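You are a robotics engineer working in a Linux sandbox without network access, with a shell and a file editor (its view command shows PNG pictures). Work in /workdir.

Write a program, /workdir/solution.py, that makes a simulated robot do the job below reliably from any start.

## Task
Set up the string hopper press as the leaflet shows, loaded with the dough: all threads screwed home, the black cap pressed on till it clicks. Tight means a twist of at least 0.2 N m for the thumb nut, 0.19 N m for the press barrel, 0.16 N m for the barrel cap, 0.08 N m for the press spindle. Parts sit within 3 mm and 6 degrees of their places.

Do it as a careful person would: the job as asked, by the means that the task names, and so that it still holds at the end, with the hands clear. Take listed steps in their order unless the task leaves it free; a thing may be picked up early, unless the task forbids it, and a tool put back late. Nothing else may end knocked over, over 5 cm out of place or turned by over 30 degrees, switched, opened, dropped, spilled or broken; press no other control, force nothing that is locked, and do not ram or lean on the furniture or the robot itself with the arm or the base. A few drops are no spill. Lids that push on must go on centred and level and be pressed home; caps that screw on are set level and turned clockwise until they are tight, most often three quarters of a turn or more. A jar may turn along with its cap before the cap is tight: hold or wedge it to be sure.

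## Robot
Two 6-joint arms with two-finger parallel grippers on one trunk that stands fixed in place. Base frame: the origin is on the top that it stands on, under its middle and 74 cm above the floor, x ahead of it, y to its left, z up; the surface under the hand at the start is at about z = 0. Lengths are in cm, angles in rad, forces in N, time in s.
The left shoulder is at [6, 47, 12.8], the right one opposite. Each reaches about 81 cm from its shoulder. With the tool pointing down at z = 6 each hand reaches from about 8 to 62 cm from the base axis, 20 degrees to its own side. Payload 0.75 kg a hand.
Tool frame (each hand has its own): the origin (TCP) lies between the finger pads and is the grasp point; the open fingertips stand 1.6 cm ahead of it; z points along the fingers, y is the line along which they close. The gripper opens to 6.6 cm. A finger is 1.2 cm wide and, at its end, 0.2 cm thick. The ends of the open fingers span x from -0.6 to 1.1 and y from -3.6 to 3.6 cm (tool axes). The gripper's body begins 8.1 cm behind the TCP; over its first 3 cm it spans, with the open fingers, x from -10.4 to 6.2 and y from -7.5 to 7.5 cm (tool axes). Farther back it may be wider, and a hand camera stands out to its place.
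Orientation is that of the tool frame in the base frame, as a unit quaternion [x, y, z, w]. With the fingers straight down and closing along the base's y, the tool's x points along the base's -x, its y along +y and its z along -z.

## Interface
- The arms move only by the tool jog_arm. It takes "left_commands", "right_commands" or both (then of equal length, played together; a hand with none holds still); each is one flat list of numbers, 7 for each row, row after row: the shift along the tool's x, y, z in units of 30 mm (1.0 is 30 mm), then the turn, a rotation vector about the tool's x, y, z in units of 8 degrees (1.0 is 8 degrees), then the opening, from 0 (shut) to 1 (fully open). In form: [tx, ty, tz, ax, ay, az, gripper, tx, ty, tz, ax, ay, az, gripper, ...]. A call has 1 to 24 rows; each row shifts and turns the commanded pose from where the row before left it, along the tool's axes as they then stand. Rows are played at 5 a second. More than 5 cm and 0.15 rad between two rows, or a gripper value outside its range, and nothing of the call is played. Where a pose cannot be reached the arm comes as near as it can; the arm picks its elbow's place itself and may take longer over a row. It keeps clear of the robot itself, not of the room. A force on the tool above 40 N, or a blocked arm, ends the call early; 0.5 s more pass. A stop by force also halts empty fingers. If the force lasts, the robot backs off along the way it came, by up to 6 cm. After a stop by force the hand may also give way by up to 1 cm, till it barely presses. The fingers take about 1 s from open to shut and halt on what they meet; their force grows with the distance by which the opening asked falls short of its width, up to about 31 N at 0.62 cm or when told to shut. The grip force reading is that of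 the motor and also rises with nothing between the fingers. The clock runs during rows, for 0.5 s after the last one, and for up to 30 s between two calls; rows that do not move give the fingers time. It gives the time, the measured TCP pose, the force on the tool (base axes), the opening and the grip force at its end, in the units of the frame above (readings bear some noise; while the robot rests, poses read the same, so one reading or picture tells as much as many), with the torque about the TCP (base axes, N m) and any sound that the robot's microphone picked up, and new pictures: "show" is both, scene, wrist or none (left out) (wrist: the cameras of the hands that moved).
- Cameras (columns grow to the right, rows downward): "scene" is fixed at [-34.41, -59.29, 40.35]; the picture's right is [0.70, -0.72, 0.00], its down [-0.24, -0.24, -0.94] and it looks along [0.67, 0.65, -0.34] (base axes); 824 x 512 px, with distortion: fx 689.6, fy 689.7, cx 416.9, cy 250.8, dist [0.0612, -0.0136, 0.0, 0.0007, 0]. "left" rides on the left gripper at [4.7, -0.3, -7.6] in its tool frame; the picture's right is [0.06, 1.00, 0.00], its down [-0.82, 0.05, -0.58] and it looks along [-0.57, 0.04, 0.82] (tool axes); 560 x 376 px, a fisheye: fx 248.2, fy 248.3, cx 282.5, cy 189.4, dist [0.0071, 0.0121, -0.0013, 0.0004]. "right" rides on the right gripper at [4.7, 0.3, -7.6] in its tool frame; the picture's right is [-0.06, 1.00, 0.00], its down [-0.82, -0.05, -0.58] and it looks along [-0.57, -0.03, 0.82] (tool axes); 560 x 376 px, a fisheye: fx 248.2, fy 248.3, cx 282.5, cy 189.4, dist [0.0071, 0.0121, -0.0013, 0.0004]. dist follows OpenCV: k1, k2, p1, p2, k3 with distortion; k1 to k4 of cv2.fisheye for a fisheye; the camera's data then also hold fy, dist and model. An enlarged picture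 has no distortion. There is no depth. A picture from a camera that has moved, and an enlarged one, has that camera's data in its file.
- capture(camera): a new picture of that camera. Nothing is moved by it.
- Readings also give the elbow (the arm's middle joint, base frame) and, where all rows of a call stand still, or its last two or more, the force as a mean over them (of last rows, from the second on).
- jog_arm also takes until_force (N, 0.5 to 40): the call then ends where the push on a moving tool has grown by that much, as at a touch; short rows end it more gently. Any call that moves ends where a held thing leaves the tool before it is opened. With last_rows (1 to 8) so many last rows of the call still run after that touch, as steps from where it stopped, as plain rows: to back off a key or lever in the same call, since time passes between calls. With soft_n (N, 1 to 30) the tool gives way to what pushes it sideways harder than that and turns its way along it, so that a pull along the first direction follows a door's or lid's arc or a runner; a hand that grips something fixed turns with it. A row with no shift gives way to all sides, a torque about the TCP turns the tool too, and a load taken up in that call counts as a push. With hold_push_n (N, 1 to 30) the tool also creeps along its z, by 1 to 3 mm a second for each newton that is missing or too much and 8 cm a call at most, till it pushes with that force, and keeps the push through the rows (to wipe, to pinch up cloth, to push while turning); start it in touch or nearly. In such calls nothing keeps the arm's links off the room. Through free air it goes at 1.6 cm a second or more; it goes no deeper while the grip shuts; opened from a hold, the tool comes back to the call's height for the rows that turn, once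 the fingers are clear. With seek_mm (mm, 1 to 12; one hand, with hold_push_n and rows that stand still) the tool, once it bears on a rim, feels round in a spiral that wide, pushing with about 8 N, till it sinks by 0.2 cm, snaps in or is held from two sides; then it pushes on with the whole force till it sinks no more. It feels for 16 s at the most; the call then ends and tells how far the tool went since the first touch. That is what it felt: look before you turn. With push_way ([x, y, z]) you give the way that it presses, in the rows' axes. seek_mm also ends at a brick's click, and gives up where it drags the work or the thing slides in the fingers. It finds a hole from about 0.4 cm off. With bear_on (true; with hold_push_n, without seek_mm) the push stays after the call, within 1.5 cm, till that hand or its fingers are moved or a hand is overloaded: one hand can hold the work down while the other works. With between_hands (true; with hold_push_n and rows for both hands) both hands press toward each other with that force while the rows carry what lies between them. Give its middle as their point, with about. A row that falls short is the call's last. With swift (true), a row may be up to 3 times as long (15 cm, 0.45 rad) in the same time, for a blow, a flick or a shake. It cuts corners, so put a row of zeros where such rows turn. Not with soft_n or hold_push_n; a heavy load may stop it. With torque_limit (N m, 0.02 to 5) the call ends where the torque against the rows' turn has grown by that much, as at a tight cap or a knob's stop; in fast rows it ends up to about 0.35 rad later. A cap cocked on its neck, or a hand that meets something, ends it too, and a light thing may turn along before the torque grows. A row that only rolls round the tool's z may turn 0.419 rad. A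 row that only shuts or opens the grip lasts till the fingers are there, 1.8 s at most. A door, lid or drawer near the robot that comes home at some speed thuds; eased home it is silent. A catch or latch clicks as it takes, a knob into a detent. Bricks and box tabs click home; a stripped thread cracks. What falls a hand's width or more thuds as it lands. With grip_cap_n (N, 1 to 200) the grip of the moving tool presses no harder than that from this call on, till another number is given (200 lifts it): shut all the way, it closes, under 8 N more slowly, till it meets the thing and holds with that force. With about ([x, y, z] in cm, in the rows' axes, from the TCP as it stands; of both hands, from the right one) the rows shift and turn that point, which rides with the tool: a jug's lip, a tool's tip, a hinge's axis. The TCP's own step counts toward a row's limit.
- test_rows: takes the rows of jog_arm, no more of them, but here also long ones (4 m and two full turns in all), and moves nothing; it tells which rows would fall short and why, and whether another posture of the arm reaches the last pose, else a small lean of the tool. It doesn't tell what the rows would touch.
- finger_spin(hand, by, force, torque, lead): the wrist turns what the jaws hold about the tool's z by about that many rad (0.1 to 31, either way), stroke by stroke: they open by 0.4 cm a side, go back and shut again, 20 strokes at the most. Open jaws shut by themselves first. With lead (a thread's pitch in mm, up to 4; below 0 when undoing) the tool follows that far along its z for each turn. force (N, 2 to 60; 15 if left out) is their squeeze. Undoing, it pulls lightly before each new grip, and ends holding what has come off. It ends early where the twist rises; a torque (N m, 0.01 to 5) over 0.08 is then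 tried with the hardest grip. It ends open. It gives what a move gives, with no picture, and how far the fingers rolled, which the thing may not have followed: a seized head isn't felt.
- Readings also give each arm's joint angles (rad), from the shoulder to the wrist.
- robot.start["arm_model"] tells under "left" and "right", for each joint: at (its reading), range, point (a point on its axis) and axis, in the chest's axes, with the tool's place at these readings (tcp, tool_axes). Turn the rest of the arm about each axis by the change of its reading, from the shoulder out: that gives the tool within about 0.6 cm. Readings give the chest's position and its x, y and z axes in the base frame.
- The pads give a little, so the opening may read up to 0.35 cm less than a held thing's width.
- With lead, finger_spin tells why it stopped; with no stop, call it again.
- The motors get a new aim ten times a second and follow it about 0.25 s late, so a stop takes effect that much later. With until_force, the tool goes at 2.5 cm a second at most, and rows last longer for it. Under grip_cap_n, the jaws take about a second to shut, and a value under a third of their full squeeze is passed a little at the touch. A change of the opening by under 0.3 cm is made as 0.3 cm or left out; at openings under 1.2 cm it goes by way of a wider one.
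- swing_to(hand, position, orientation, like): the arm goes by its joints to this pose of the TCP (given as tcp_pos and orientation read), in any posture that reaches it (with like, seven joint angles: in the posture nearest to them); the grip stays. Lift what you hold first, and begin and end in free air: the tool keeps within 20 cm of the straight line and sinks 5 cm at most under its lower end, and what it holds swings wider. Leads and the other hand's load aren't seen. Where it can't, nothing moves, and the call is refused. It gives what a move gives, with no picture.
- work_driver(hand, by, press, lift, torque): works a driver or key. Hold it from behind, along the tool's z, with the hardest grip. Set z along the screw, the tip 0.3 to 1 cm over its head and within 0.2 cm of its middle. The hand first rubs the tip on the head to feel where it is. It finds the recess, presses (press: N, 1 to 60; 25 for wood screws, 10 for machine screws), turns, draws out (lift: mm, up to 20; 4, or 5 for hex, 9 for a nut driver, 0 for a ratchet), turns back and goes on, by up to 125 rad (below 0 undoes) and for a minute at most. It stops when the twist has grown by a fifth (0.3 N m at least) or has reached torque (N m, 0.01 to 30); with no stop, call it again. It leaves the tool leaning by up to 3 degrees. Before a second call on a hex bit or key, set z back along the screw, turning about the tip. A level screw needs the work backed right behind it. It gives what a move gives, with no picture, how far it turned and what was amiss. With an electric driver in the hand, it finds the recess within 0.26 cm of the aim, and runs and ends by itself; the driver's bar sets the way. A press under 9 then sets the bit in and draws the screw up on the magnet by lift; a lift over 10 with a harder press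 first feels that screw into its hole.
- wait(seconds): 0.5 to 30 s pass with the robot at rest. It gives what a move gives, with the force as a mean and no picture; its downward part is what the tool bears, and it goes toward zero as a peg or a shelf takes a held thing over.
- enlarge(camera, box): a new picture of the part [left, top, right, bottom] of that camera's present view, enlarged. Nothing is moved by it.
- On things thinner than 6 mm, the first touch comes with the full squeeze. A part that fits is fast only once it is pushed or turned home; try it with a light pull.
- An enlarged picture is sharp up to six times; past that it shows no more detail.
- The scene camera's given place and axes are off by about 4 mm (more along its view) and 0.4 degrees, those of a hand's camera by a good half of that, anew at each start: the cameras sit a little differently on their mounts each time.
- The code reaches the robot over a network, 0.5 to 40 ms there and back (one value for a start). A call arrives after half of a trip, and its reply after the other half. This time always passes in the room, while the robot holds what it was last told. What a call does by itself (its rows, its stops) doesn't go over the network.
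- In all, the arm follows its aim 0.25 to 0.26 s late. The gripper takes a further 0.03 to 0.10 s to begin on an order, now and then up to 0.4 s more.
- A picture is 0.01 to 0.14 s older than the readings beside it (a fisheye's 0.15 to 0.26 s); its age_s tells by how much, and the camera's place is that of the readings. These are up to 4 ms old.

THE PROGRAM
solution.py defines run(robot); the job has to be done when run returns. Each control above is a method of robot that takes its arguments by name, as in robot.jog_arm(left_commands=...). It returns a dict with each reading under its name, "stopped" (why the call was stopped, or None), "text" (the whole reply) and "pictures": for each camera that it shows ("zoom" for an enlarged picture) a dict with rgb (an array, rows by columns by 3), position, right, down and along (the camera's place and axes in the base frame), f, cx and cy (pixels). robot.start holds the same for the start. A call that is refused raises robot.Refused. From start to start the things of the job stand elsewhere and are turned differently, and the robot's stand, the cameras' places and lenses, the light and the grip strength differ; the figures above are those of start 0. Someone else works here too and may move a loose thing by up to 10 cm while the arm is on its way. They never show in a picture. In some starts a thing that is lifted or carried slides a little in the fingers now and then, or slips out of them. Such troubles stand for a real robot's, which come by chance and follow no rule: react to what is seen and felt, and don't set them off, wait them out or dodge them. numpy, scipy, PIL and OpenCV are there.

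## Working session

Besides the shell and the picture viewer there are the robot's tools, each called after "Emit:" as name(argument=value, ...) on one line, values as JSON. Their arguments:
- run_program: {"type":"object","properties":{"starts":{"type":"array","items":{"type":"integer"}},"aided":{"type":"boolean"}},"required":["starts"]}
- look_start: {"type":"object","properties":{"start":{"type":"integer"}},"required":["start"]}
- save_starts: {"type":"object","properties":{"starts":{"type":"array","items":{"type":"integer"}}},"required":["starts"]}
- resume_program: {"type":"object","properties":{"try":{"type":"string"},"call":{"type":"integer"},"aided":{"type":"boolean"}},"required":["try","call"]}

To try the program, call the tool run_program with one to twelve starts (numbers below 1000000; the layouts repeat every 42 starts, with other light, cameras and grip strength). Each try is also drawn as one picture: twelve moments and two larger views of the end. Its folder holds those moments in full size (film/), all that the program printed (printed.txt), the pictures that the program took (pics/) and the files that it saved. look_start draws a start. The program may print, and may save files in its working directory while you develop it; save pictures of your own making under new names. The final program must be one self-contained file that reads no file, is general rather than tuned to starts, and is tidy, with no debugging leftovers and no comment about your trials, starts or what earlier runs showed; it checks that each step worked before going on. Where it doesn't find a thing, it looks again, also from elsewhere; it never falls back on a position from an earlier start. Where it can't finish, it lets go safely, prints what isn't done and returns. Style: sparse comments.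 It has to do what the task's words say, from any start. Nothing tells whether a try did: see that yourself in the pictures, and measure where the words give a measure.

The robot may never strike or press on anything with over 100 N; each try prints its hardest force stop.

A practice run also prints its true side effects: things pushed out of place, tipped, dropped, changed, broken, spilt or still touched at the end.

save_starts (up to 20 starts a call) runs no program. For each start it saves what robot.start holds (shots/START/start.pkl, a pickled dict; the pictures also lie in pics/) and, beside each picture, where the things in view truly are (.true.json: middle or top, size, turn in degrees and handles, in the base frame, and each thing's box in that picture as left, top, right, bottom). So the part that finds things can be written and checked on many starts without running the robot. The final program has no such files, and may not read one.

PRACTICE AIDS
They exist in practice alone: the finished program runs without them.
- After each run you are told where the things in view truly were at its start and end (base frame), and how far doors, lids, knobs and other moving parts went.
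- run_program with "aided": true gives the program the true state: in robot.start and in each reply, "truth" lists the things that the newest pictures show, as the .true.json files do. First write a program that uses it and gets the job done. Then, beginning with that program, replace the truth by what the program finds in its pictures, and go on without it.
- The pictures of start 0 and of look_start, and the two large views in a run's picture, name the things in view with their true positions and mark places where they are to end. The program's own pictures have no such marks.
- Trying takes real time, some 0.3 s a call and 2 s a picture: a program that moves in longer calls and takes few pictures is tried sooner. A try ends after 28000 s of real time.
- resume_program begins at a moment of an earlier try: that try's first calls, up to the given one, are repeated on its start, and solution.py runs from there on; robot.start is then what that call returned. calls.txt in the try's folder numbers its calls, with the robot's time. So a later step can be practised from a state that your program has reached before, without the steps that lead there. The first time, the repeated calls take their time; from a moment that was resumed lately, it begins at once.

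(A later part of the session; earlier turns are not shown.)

```bash
cd /workdir && ls && wc -l src/*.py dev/*.py
```

```text
__pycache__
build.py
dev
log.txt
pics
runs
shots
solution.py
src
start0
tools_list.py
    95 src/a_geometry.py
   177 src/b_solids.py
    69 src/c_parts.py
   212 src/d_view.py
   342 src/e_arm.py
   192 src/f_room.py
   122 src/g_sight.py
   241 src/h_hands.py
   120 src/i_base.py
   162 src/j_job.py
    53 dev/aid.py
    46 dev/armfit.py
    43 dev/basic.py
    17 dev/bias.py
    47 dev/bundle.py
    35 dev/d13.py
    22 dev/data.py
    34 dev/dims.py
     7 dev/dry.py
    23 dev/drypatch.py
    25 dev/fake.py
    15 dev/fing.py
    43 dev/fingfit.py
    65 dev/geo.py
    28 dev/lib.py
    41 dev/m_data.py
     6 dev/m_mech.py
    14 dev/m_nut.py
    21 dev/m_self.py
    83 dev/mech.py
    12 dev/mont.py
    35 dev/parts13.py
    17 dev/pnp13.py
    20 dev/self15.py
     8 dev/showp.py
  2492 total
```

```bash
cd /workdir && cat src/a_geometry.py src/b_solids.py src/c_parts.py
```

```text
"""Assembles the string hopper press with two arms, guided by the hand cameras."""
import os
from collections import namedtuple

os.environ.setdefault("OPENBLAS_NUM_THREADS", "1")

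import cv2
import numpy as np
from scipy.spatial.transform import Rotation

cv2.setNumThreads(1)
X, Y, Z = np.eye(3)
DEG = np.pi / 180
norm = np.linalg.norm


def unit(v):
    v = np.asarray(v, float)
    return v / (norm(v, axis=-1, keepdims=True) + 1e-12)


def cross(a, b):
    a, b = np.asarray(a), np.asarray(b)
    return a[..., [1, 2, 0]] * b[..., [2, 0, 1]] - a[..., [2, 0, 1]] * b[..., [1, 2, 0]]


def turn(vector):
    return cv2.Rodrigues(np.array(vector, float))[0]


def turn_vector(R):
    return Rotation.from_matrix(R[:3, :3]).as_rotvec()


def frame(R=None, p=None):
    M = np.eye(4)
    if R is not None:
        M[:3, :3] = R
    if p is not None:
        M[:3, 3] = p
    return M


def shift(x=0.0, y=0.0, z=0.0):
    return frame(p=(x, y, z))


def spin(angle, axis=Z):
    return frame(turn(axis * angle))


def inverse(M):
    return frame(M[:3, :3].T, -M[:3, :3].T @ M[:3, 3])


def carry(M, points):
    return np.asarray(points, float) @ M[:3, :3].T + M[:3, 3]


def moved(M, by):
    return frame(M[:3, :3], M[:3, 3] + by)


def orthonormal(R):
    u, _, v = np.linalg.svd(R)
    return u @ v


def angle_between(a, b):
    return float(np.arctan2(norm(cross(a, b)), np.dot(a, b)))


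def swing(a, b):
    """The shortest rotation that takes direction a to direction b."""
    axis = cross(a, b)
    if norm(axis) < 1e-9:
        axis = cross(a, X if abs(a[0]) < 0.9 else Y)
    return turn(unit(axis) * angle_between(a, b))


def heading(angle):
    return np.array([np.cos(angle), np.sin(angle), 0.0])


def wrap(angle, period=2 * np.pi):
    return (angle + period / 2) % period - period / 2


def difference(A, B):
    """Shift and turn, in the outer axes, that lead from frame B to frame A."""
    return np.r_[A[:3, 3] - B[:3, 3], turn_vector(A[:3, :3] @ B[:3, :3].T)]


def stepped(M, step):
    return frame(turn(step[3:]) @ M[:3, :3], M[:3, 3] + step[:3])


# ---------------------------------------------------------------- solids

class Lathe:
    """A solid of revolution about z; its outline runs anticlockwise in (r, z)."""

    def __init__(self, outline, faint=()):
        self.v = np.array(outline, float)
        self.d = np.roll(self.v, -1, 0) - self.v
        self.length = norm(self.d, axis=1)
        self.n = self.d[:, ::-1] * [1, -1] / self.length[:, None]
        before = np.roll(self.n, 1, 0)
        self.bend = np.arctan2(before[:, 0] * self.n[:, 1] - before[:, 1] * self.n[:, 0],
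                               (before * self.n).sum(1))
        self.sharp = abs(self.bend) > 0.42
        self.sharp[list(faint)] = False
        self.face = self.v[:, 0] + self.d[:, 0] / 2 > 1e-6
        self.low = np.array([-self.v[:, 0].max()] * 2 + [self.v[:, 1].min()])
        self.high = np.array([self.v[:, 0].max()] * 2 + [self.v[:, 1].max()])

    def edges(self, eye, step):
        """Creases and outlines seen from the eye: points, tangents, outward normals, tags."""
        r, z = self.v.T
        count = np.where(r > 0, np.maximum(8, 2 * np.pi * r / step), 0).astype(int)
        i = np.repeat(np.arange(len(r)), count)
        a = (np.arange(len(i)) - (np.cumsum(count) - count)[i] + 0.37 * i) / count[i] * 2 * np.pi
        c, s = np.cos(a), np.sin(a)
        sight = np.c_[eye[0] * c + eye[1] * s - r[i], eye[2] - z[i]]
        f0, f1 = (sight * self.n[i - 1]).sum(1) > 0, (sight * self.n[i]).sum(1) > 0
        keep = (self.sharp[i] & f0 & f1) | ((self.bend[i] > 0) & (f0 != f1))
        i, c, s = i[keep], c[keep], s[keep]
        n = unit(self.n[i - 1] + self.n[i])
        rims = (np.c_[r[i] * c, r[i] * s, z[i]], np.c_[-s, c, 0 * c],
                np.c_[n[:, 0] * c, n[:, 0] * s, n[:, 1]], i + 0.0)
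        cosine = ((self.n * self.v).sum(1) - self.n[:, 1] * eye[2]) / (self.n[:, 0] * np.hypot(*eye[:2]) + 1e-9)
        count = np.where(self.face & (abs(cosine) < 1) & (self.n[:, 0] > 0), self.length / step + 0.5, 0).astype(int)
        i = np.repeat(np.arange(len(r)), count)
        u = np.tile((np.arange(len(i)) - (np.cumsum(count) - count)[i] + 0.5) / count[i], 2)
        a = np.arctan2(eye[1], eye[0]) + np.r_[np.arccos(cosine[i]), -np.arccos(cosine[i])]
        i, c, s = np.tile(i, 2), np.cos(a), np.sin(a)
        p, d, n = self.v[i] + u[:, None] * self.d[i], self.d[i] / self.length[i, None], self.n[i]
        sides = [np.c_[w[:, 0] * c, w[:, 0] * s, w[:, 1]] for w in (p, d, n)] + [i + u]
        return [np.concatenate(pair) for pair in zip(rims, sides)]

    def first_hit(self, eye, rays):
        v, d, (nr, nz) = self.v[self.face], self.d[self.face], self.n[self.face].T
        c = nr * v[:, 0] + nz * (v[:, 1] - eye[2])
        flat, mixed, own = (rays[:, :2] ** 2).sum(1)[:, None], (rays[:, :2] @ eye[:2])[:, None], eye[:2] @ eye[:2]
        up = rays[:, 2:]
        A, B, C = nr ** 2 * flat - (nz * up) ** 2 + 1e-12, nr ** 2 * mixed + nz * up * c, nr ** 2 * own - c ** 2
        root = np.sqrt(np.maximum(B * B - A * C, 0))
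        best = np.inf
        for t in ((-B - root) / A, (-B + root) / A):
            r = np.sqrt(np.maximum(own + t * (2 * mixed + t * flat), 0)) - v[:, 0]
            z = eye[2] + t * up - v[:, 1]
            along = (r * d[:, 0] + z * d[:, 1]) / (d ** 2).sum(1)
            good = (t > 0) & (along >= 0) & (along <= 1) & (abs(r * nr + z * nz) < 1e-4)
            best = np.minimum(best, np.where(good, t, np.inf).min(1))
        return best

    def distance(self, points):
        q = np.c_[np.hypot(points[:, 0], points[:, 1]), points[:, 2]][:, None] - self.v
        u = np.clip((q * self.d).sum(2) / self.length ** 2, 0, 1)
        gap = norm(q - u[..., None] * self.d, axis=2)[:, self.face].min(1)
        z = q[..., 1]
        crossed = ((z > 0) != (z > self.d[:, 1])) & (q[..., 0] < z * self.d[:, 0] / (self.d[:, 1] + 1e-12))
        return np.where(crossed.sum(1) % 2, -gap, gap)


def slab(eye, rays, low, high):
    a, b = (low - eye) / (rays + 1e-12), (high - eye) / (rays + 1e-12)
    near, far = np.minimum(a, b).max(1), np.maximum(a, b).min(1)
    return np.where((near < far) & (far > 0), near, np.inf)


class Block:
    def __init__(self, low, high, drawn=True):
        self.low, self.high, self.drawn = np.array(low, float), np.array(high, float), drawn

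    def edges(self, eye, step):
        found = [[np.zeros((0, 3))] * 3 + [np.zeros(0)]]
        ends = self.low, self.high
        for k in range(3 * self.drawn):
            i, j = (k + 1) % 3, (k + 2) % 3
            count = max(1, int((self.high[k] - self.low[k]) / step))
            for a, b in ((0, 0), (0, 1), (1, 0), (1, 1)):
                if (eye[i] - ends[a][i]) * (a - 0.5) > 0 or (eye[j] - ends[b][j]) * (b - 0.5) > 0:
                    p, t, n = np.zeros((3, count, 3))
                    p[:, k] = self.low[k] + (np.arange(count) + 0.5) / count * (self.high[k] - self.low[k])
                    p[:, i], p[:, j], t[:, k], n[:, i], n[:, j] = ends[a][i], ends[b][j], 1, a - 0.5, b - 0.5
                    found.append([p, t, n, np.zeros(count)])
        return [np.concatenate(column) for column in zip(*found)]

    def first_hit(self, eye, rays):
        return slab(eye, rays, self.low, self.high)

    def distance(self, points):
        out = np.maximum(self.low - points, points - self.high)
        return norm(np.maximum(out, 0), axis=1) + np.minimum(out.max(1), 0)


class Wire:
    """A line drawn on a face that looks toward `out`."""

    def __init__(self, corners, out=Z):
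        self.corners, self.out = np.array(corners, float), unit(out)
        self.low, self.high = self.corners.min(0), self.corners.max(0)

    def edges(self, eye, step):
        d = np.diff(self.corners, axis=0)
        ends = np.r_[0, np.cumsum(norm(d, axis=1))]
        count = max(6, int(ends[-1] / step))
        tag = np.interp((np.arange(count) + 0.5) / count * ends[-1], ends, np.arange(len(ends)))
        i = tag.astype(int)
        return [self.corners[i] + d[i] * (tag - i)[:, None], unit(d[i]), np.tile(self.out, (count, 1)), tag]

    def first_hit(self, eye, rays):
        return np.full(len(rays), np.inf)

    def distance(self, points):
        return np.full(len(points), np.inf)


CORNERS = np.indices((2, 2, 2)).reshape(3, -1).T
COLOURS = [None, "brass", "steel", "white", "red", "black"]


class Shape:
    """Several solids, each in a frame of its own."""

    def __init__(self, *pieces, colour=None):
        self.pieces = [(p, np.eye(4), colour) if not isinstance(p, tuple) else (*p, colour)[:3] for p in pieces]
        corners = np.array([carry(M, np.where(CORNERS, solid.high, solid.low)) for solid, M, _ in self.pieces])
        self.boxes = np.stack([corners.min(1), corners.max(1)], 1)
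        self.low, self.high = corners.min((0, 1)), corners.max((0, 1))
        self.corners = np.where(CORNERS, self.high, self.low)
        self.middle, self.radius = (self.low + self.high) / 2, norm(self.high - self.low) / 2

    def placed(self, M):
        return Shape(*[(solid, M @ own, colour) for solid, own, colour in self.pieces])

    def __add__(self, other):
        return Shape(*self.pieces, *other.pieces)

    def first_hit(self, eye, rays):
        best = np.full(len(rays), np.inf)
        for solid, M, _ in self.pieces:
            o, d = (eye - M[:3, 3]) @ M[:3, :3], rays @ M[:3, :3]
            near = np.flatnonzero(slab(o, d, solid.low - 0.01, solid.high + 0.01) < best)
            if len(near):
                best[near] = np.minimum(best[near], solid.first_hit(o, d[near]))
        return best

    def edges(self, eye, step):
        found = []
        for k, (solid, M, colour) in enumerate(self.pieces):
            p, t, n, tag = solid.edges((eye - M[:3, 3]) @ M[:3, :3], step)
            found.append([carry(M, p), t @ M[:3, :3].T, n @ M[:3, :3].T, tag + 100 * k,
                          np.full(len(p), COLOURS.index(colour))])
        p, t, n, tag, colour = [np.concatenate(column) for column in zip(*found)]
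        behind = self.first_hit(eye, p + 0.02 * n - eye)
        t *= np.where((cross(p - eye, t) * n).sum(1) > 0, 1, -1)[:, None]
        seen = behind > 1
        return p[seen], t[seen], np.where(np.isinf(behind), colour, 0)[seen], tag[seen]

    def distance(self, points, within=3.0):
        best = np.full(len(points), within, float)
        low, high = points - best[:, None], points + best[:, None]
        close = ((self.boxes[:, 0] < high.max(0)) & (self.boxes[:, 1] > low.min(0))).all(1)
        for k in np.flatnonzero(close):
            (solid, M, _), box = self.pieces[k], self.boxes[k]
            near = np.flatnonzero((low[:, 2] < box[1, 2]) & (high[:, 0] > box[0, 0]) & (low[:, 0] < box[1, 0])
                                  & (high[:, 1] > box[0, 1]) & (low[:, 1] < box[1, 1]))
            if len(near):
                best[near] = np.minimum(best[near], solid.distance((points[near] - M[:3, 3]) @ M[:3, :3]))
        return best


# ---------------------------------------------------------------- the kit (cm)

PLATE, POST_TOP, STUD_TOP, POST_SPAN = 2.2, 7.0, 9.0, 7.2
AXIS = shift(0, 2.9, 0)
POSTS = [AXIS @ shift(side * POST_SPAN) for side in (-1, 1)]
NESTS = {name: shift(x, -5.7, PLATE) for name, x in (("star disc", -6.6), ("ribbon disc", 0), ("noodle disc", 6.6))}


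def ring(r):
    return Lathe([(r, 0), (r + 0.335, 0), (r + 0.335, 0.275), (r + 0.29, 0.275), (r, 0.03)], faint=range(5))


POST = Lathe([(0, PLATE), (1.29, PLATE), (1.29, 2.5), (0.79, 2.78), (0.79, POST_TOP), (0.36, POST_TOP),
              (0.36, 8.9), (0.3, STUD_TOP), (0, STUD_TOP)], faint=(2, 5, 6))
FITTINGS = ([(ring(2.115), M) for M in NESTS.values()] + [(ring(3.718), AXIS @ shift(z=PLATE))]
            + [(POST, M) for M in POSTS])
BASE = Shape(*FITTINGS, colour="brass")
PLATE_SOLID = Shape(Block((-10.5, -9.4, 0), (10.5, 9.4, PLATE)))


def circle(r, at=(0, 0), count=24):
    a = np.arange(count) * 2 * np.pi / count
    return np.c_[np.cos(a), np.sin(a)] * r + at


def figure(corners, z):
    return Wire(np.c_[corners, np.full(len(corners), z)][np.r_[:len(corners), 0]])


def square(half):
    return half * np.array([(1, 1), (-1, 1), (-1, -1), (1, -1)])


CUP = Lathe([(0, 0), (1.92, 0), (2.0, 0.08), (2.0, 1.08), (1.79, 1.08), (1.79, 0.28), (0, 0.28)], faint=[1])
STAR = circle(1, count=12) * np.tile([[1.17], [0.504]], (6, 1))
SLOT = square(1) * (1.105, 0.135) + (0, 0.4)
SHAPES = {
    "star disc": Shape(CUP, figure(STAR, 0.3), colour="brass"),
    "ribbon disc": Shape(CUP, figure(SLOT, 0.3), figure(-SLOT, 0.3), colour="brass"),
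    "noodle disc": Shape(CUP, *[figure(circle(0.36, at), 0.3) for at in circle(0.88, count=3)], colour="brass"),
    "steel disc": Shape(CUP),
    "saucer": Shape(Lathe([(0, 0), (3.31, 0), (4.37, 1.13), (4.6, 2.0), (4.49, 2.0), (4.27, 1.17), (3.25, 0.1), (0, 0.1)],
                          faint=(2, 5))),
    "bridge": Shape(Block((-8.8, -2.79, 0), (8.8, 2.79, 0.48)),
                    Lathe([(1.74, 0.48), (2.51, 0.48), (2.51, 1.41), (2.2, 1.41), (2.08, 1.29), (2.08, 0.91), (1.74, 0.91)],
                          faint=(0, 4, 5)),
                    *[figure(circle(0.47, (x, 0)), 0.48) for x in (-POST_SPAN, POST_SPAN)], colour="brass"),
    "nut": Shape(Lathe([(0.55, 0), (0.79, 0), (0.79, 0.6), (1.4, 0.6), (1.4, 1.8), (0.416, 1.8), (0.416, 0.13)]),
                 colour="brass"),
    "dough": Shape(Lathe([(0, 0), (1.35, 0), (1.62, 0.15), (1.7, 0.5), (1.7, 4.3), (1.62, 4.65), (1.35, 4.8), (0, 4.8)],
                         faint=range(8)), colour="white"),
    "barrel": Shape(Lathe([(2.59, 0), (2.85, 0), (2.85, 1.41), (2.4, 1.41), (2.4, 8.54), (2.2, 8.54), (2.09, 8.4),
                           (2.09, 1.0), (2.59, 1.0)]), colour="brass"),
    "piston": Shape(Lathe([(0, 0), (1.83, 0), (2.01, 0.19), (2.01, 1.23), (0.7, 1.23), (0.7, 2.83), (0, 2.83)],
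                          faint=(1, 2)), colour="brass"),
    "cap": Shape(Lathe([(2.5, 0), (2.85, 0), (2.85, 1.72), (1.3, 1.72), (1.3, 3.32), (0.93, 3.32), (0.735, 3.12),
                        (0.735, 1.1), (2.5, 1.1)]), colour="brass"),
    "spindle": Shape(Lathe([(0, 0), (0.47, 0), (0.675, 0.2), (0.675, 4.37), (1.38, 4.37), (1.38, 5.77), (0, 5.77)]),
                     Block((-0.48, -0.48, 5.77), (0.48, 0.48, 7.33)),
                     Lathe([(0, 7.33), (0.295, 7.33), (0.295, 8.13), (0.17, 8.28), (0, 8.28)]), colour="brass"),
    "wheel": Shape(Lathe(circle(0.48, (3.62, 0.5), 16)), Lathe([(0, 0), (1.305, 0), (1.305, 1.56), (0, 1.56)]),
                   Block((-3.2, -0.29, 0.26), (3.2, 0.29, 0.68)), Block((-0.29, -3.2, 0.26), (0.29, 3.2, 0.68)),
                   figure(square(0.543), 1.56), colour="red"),
    "black cap": Shape(Lathe([(0.36, 0), (1.0, 0), (1.0, 1.31), (0.7, 1.62), (0, 1.62), (0, 1.1), (0.36, 1.1)]),
                       colour="black"),
}
FOLDS = {"star disc": 6, "ribbon disc": 2, "noodle disc": 3, "bridge": 2, "spindle": 4, "wheel": 4}
```

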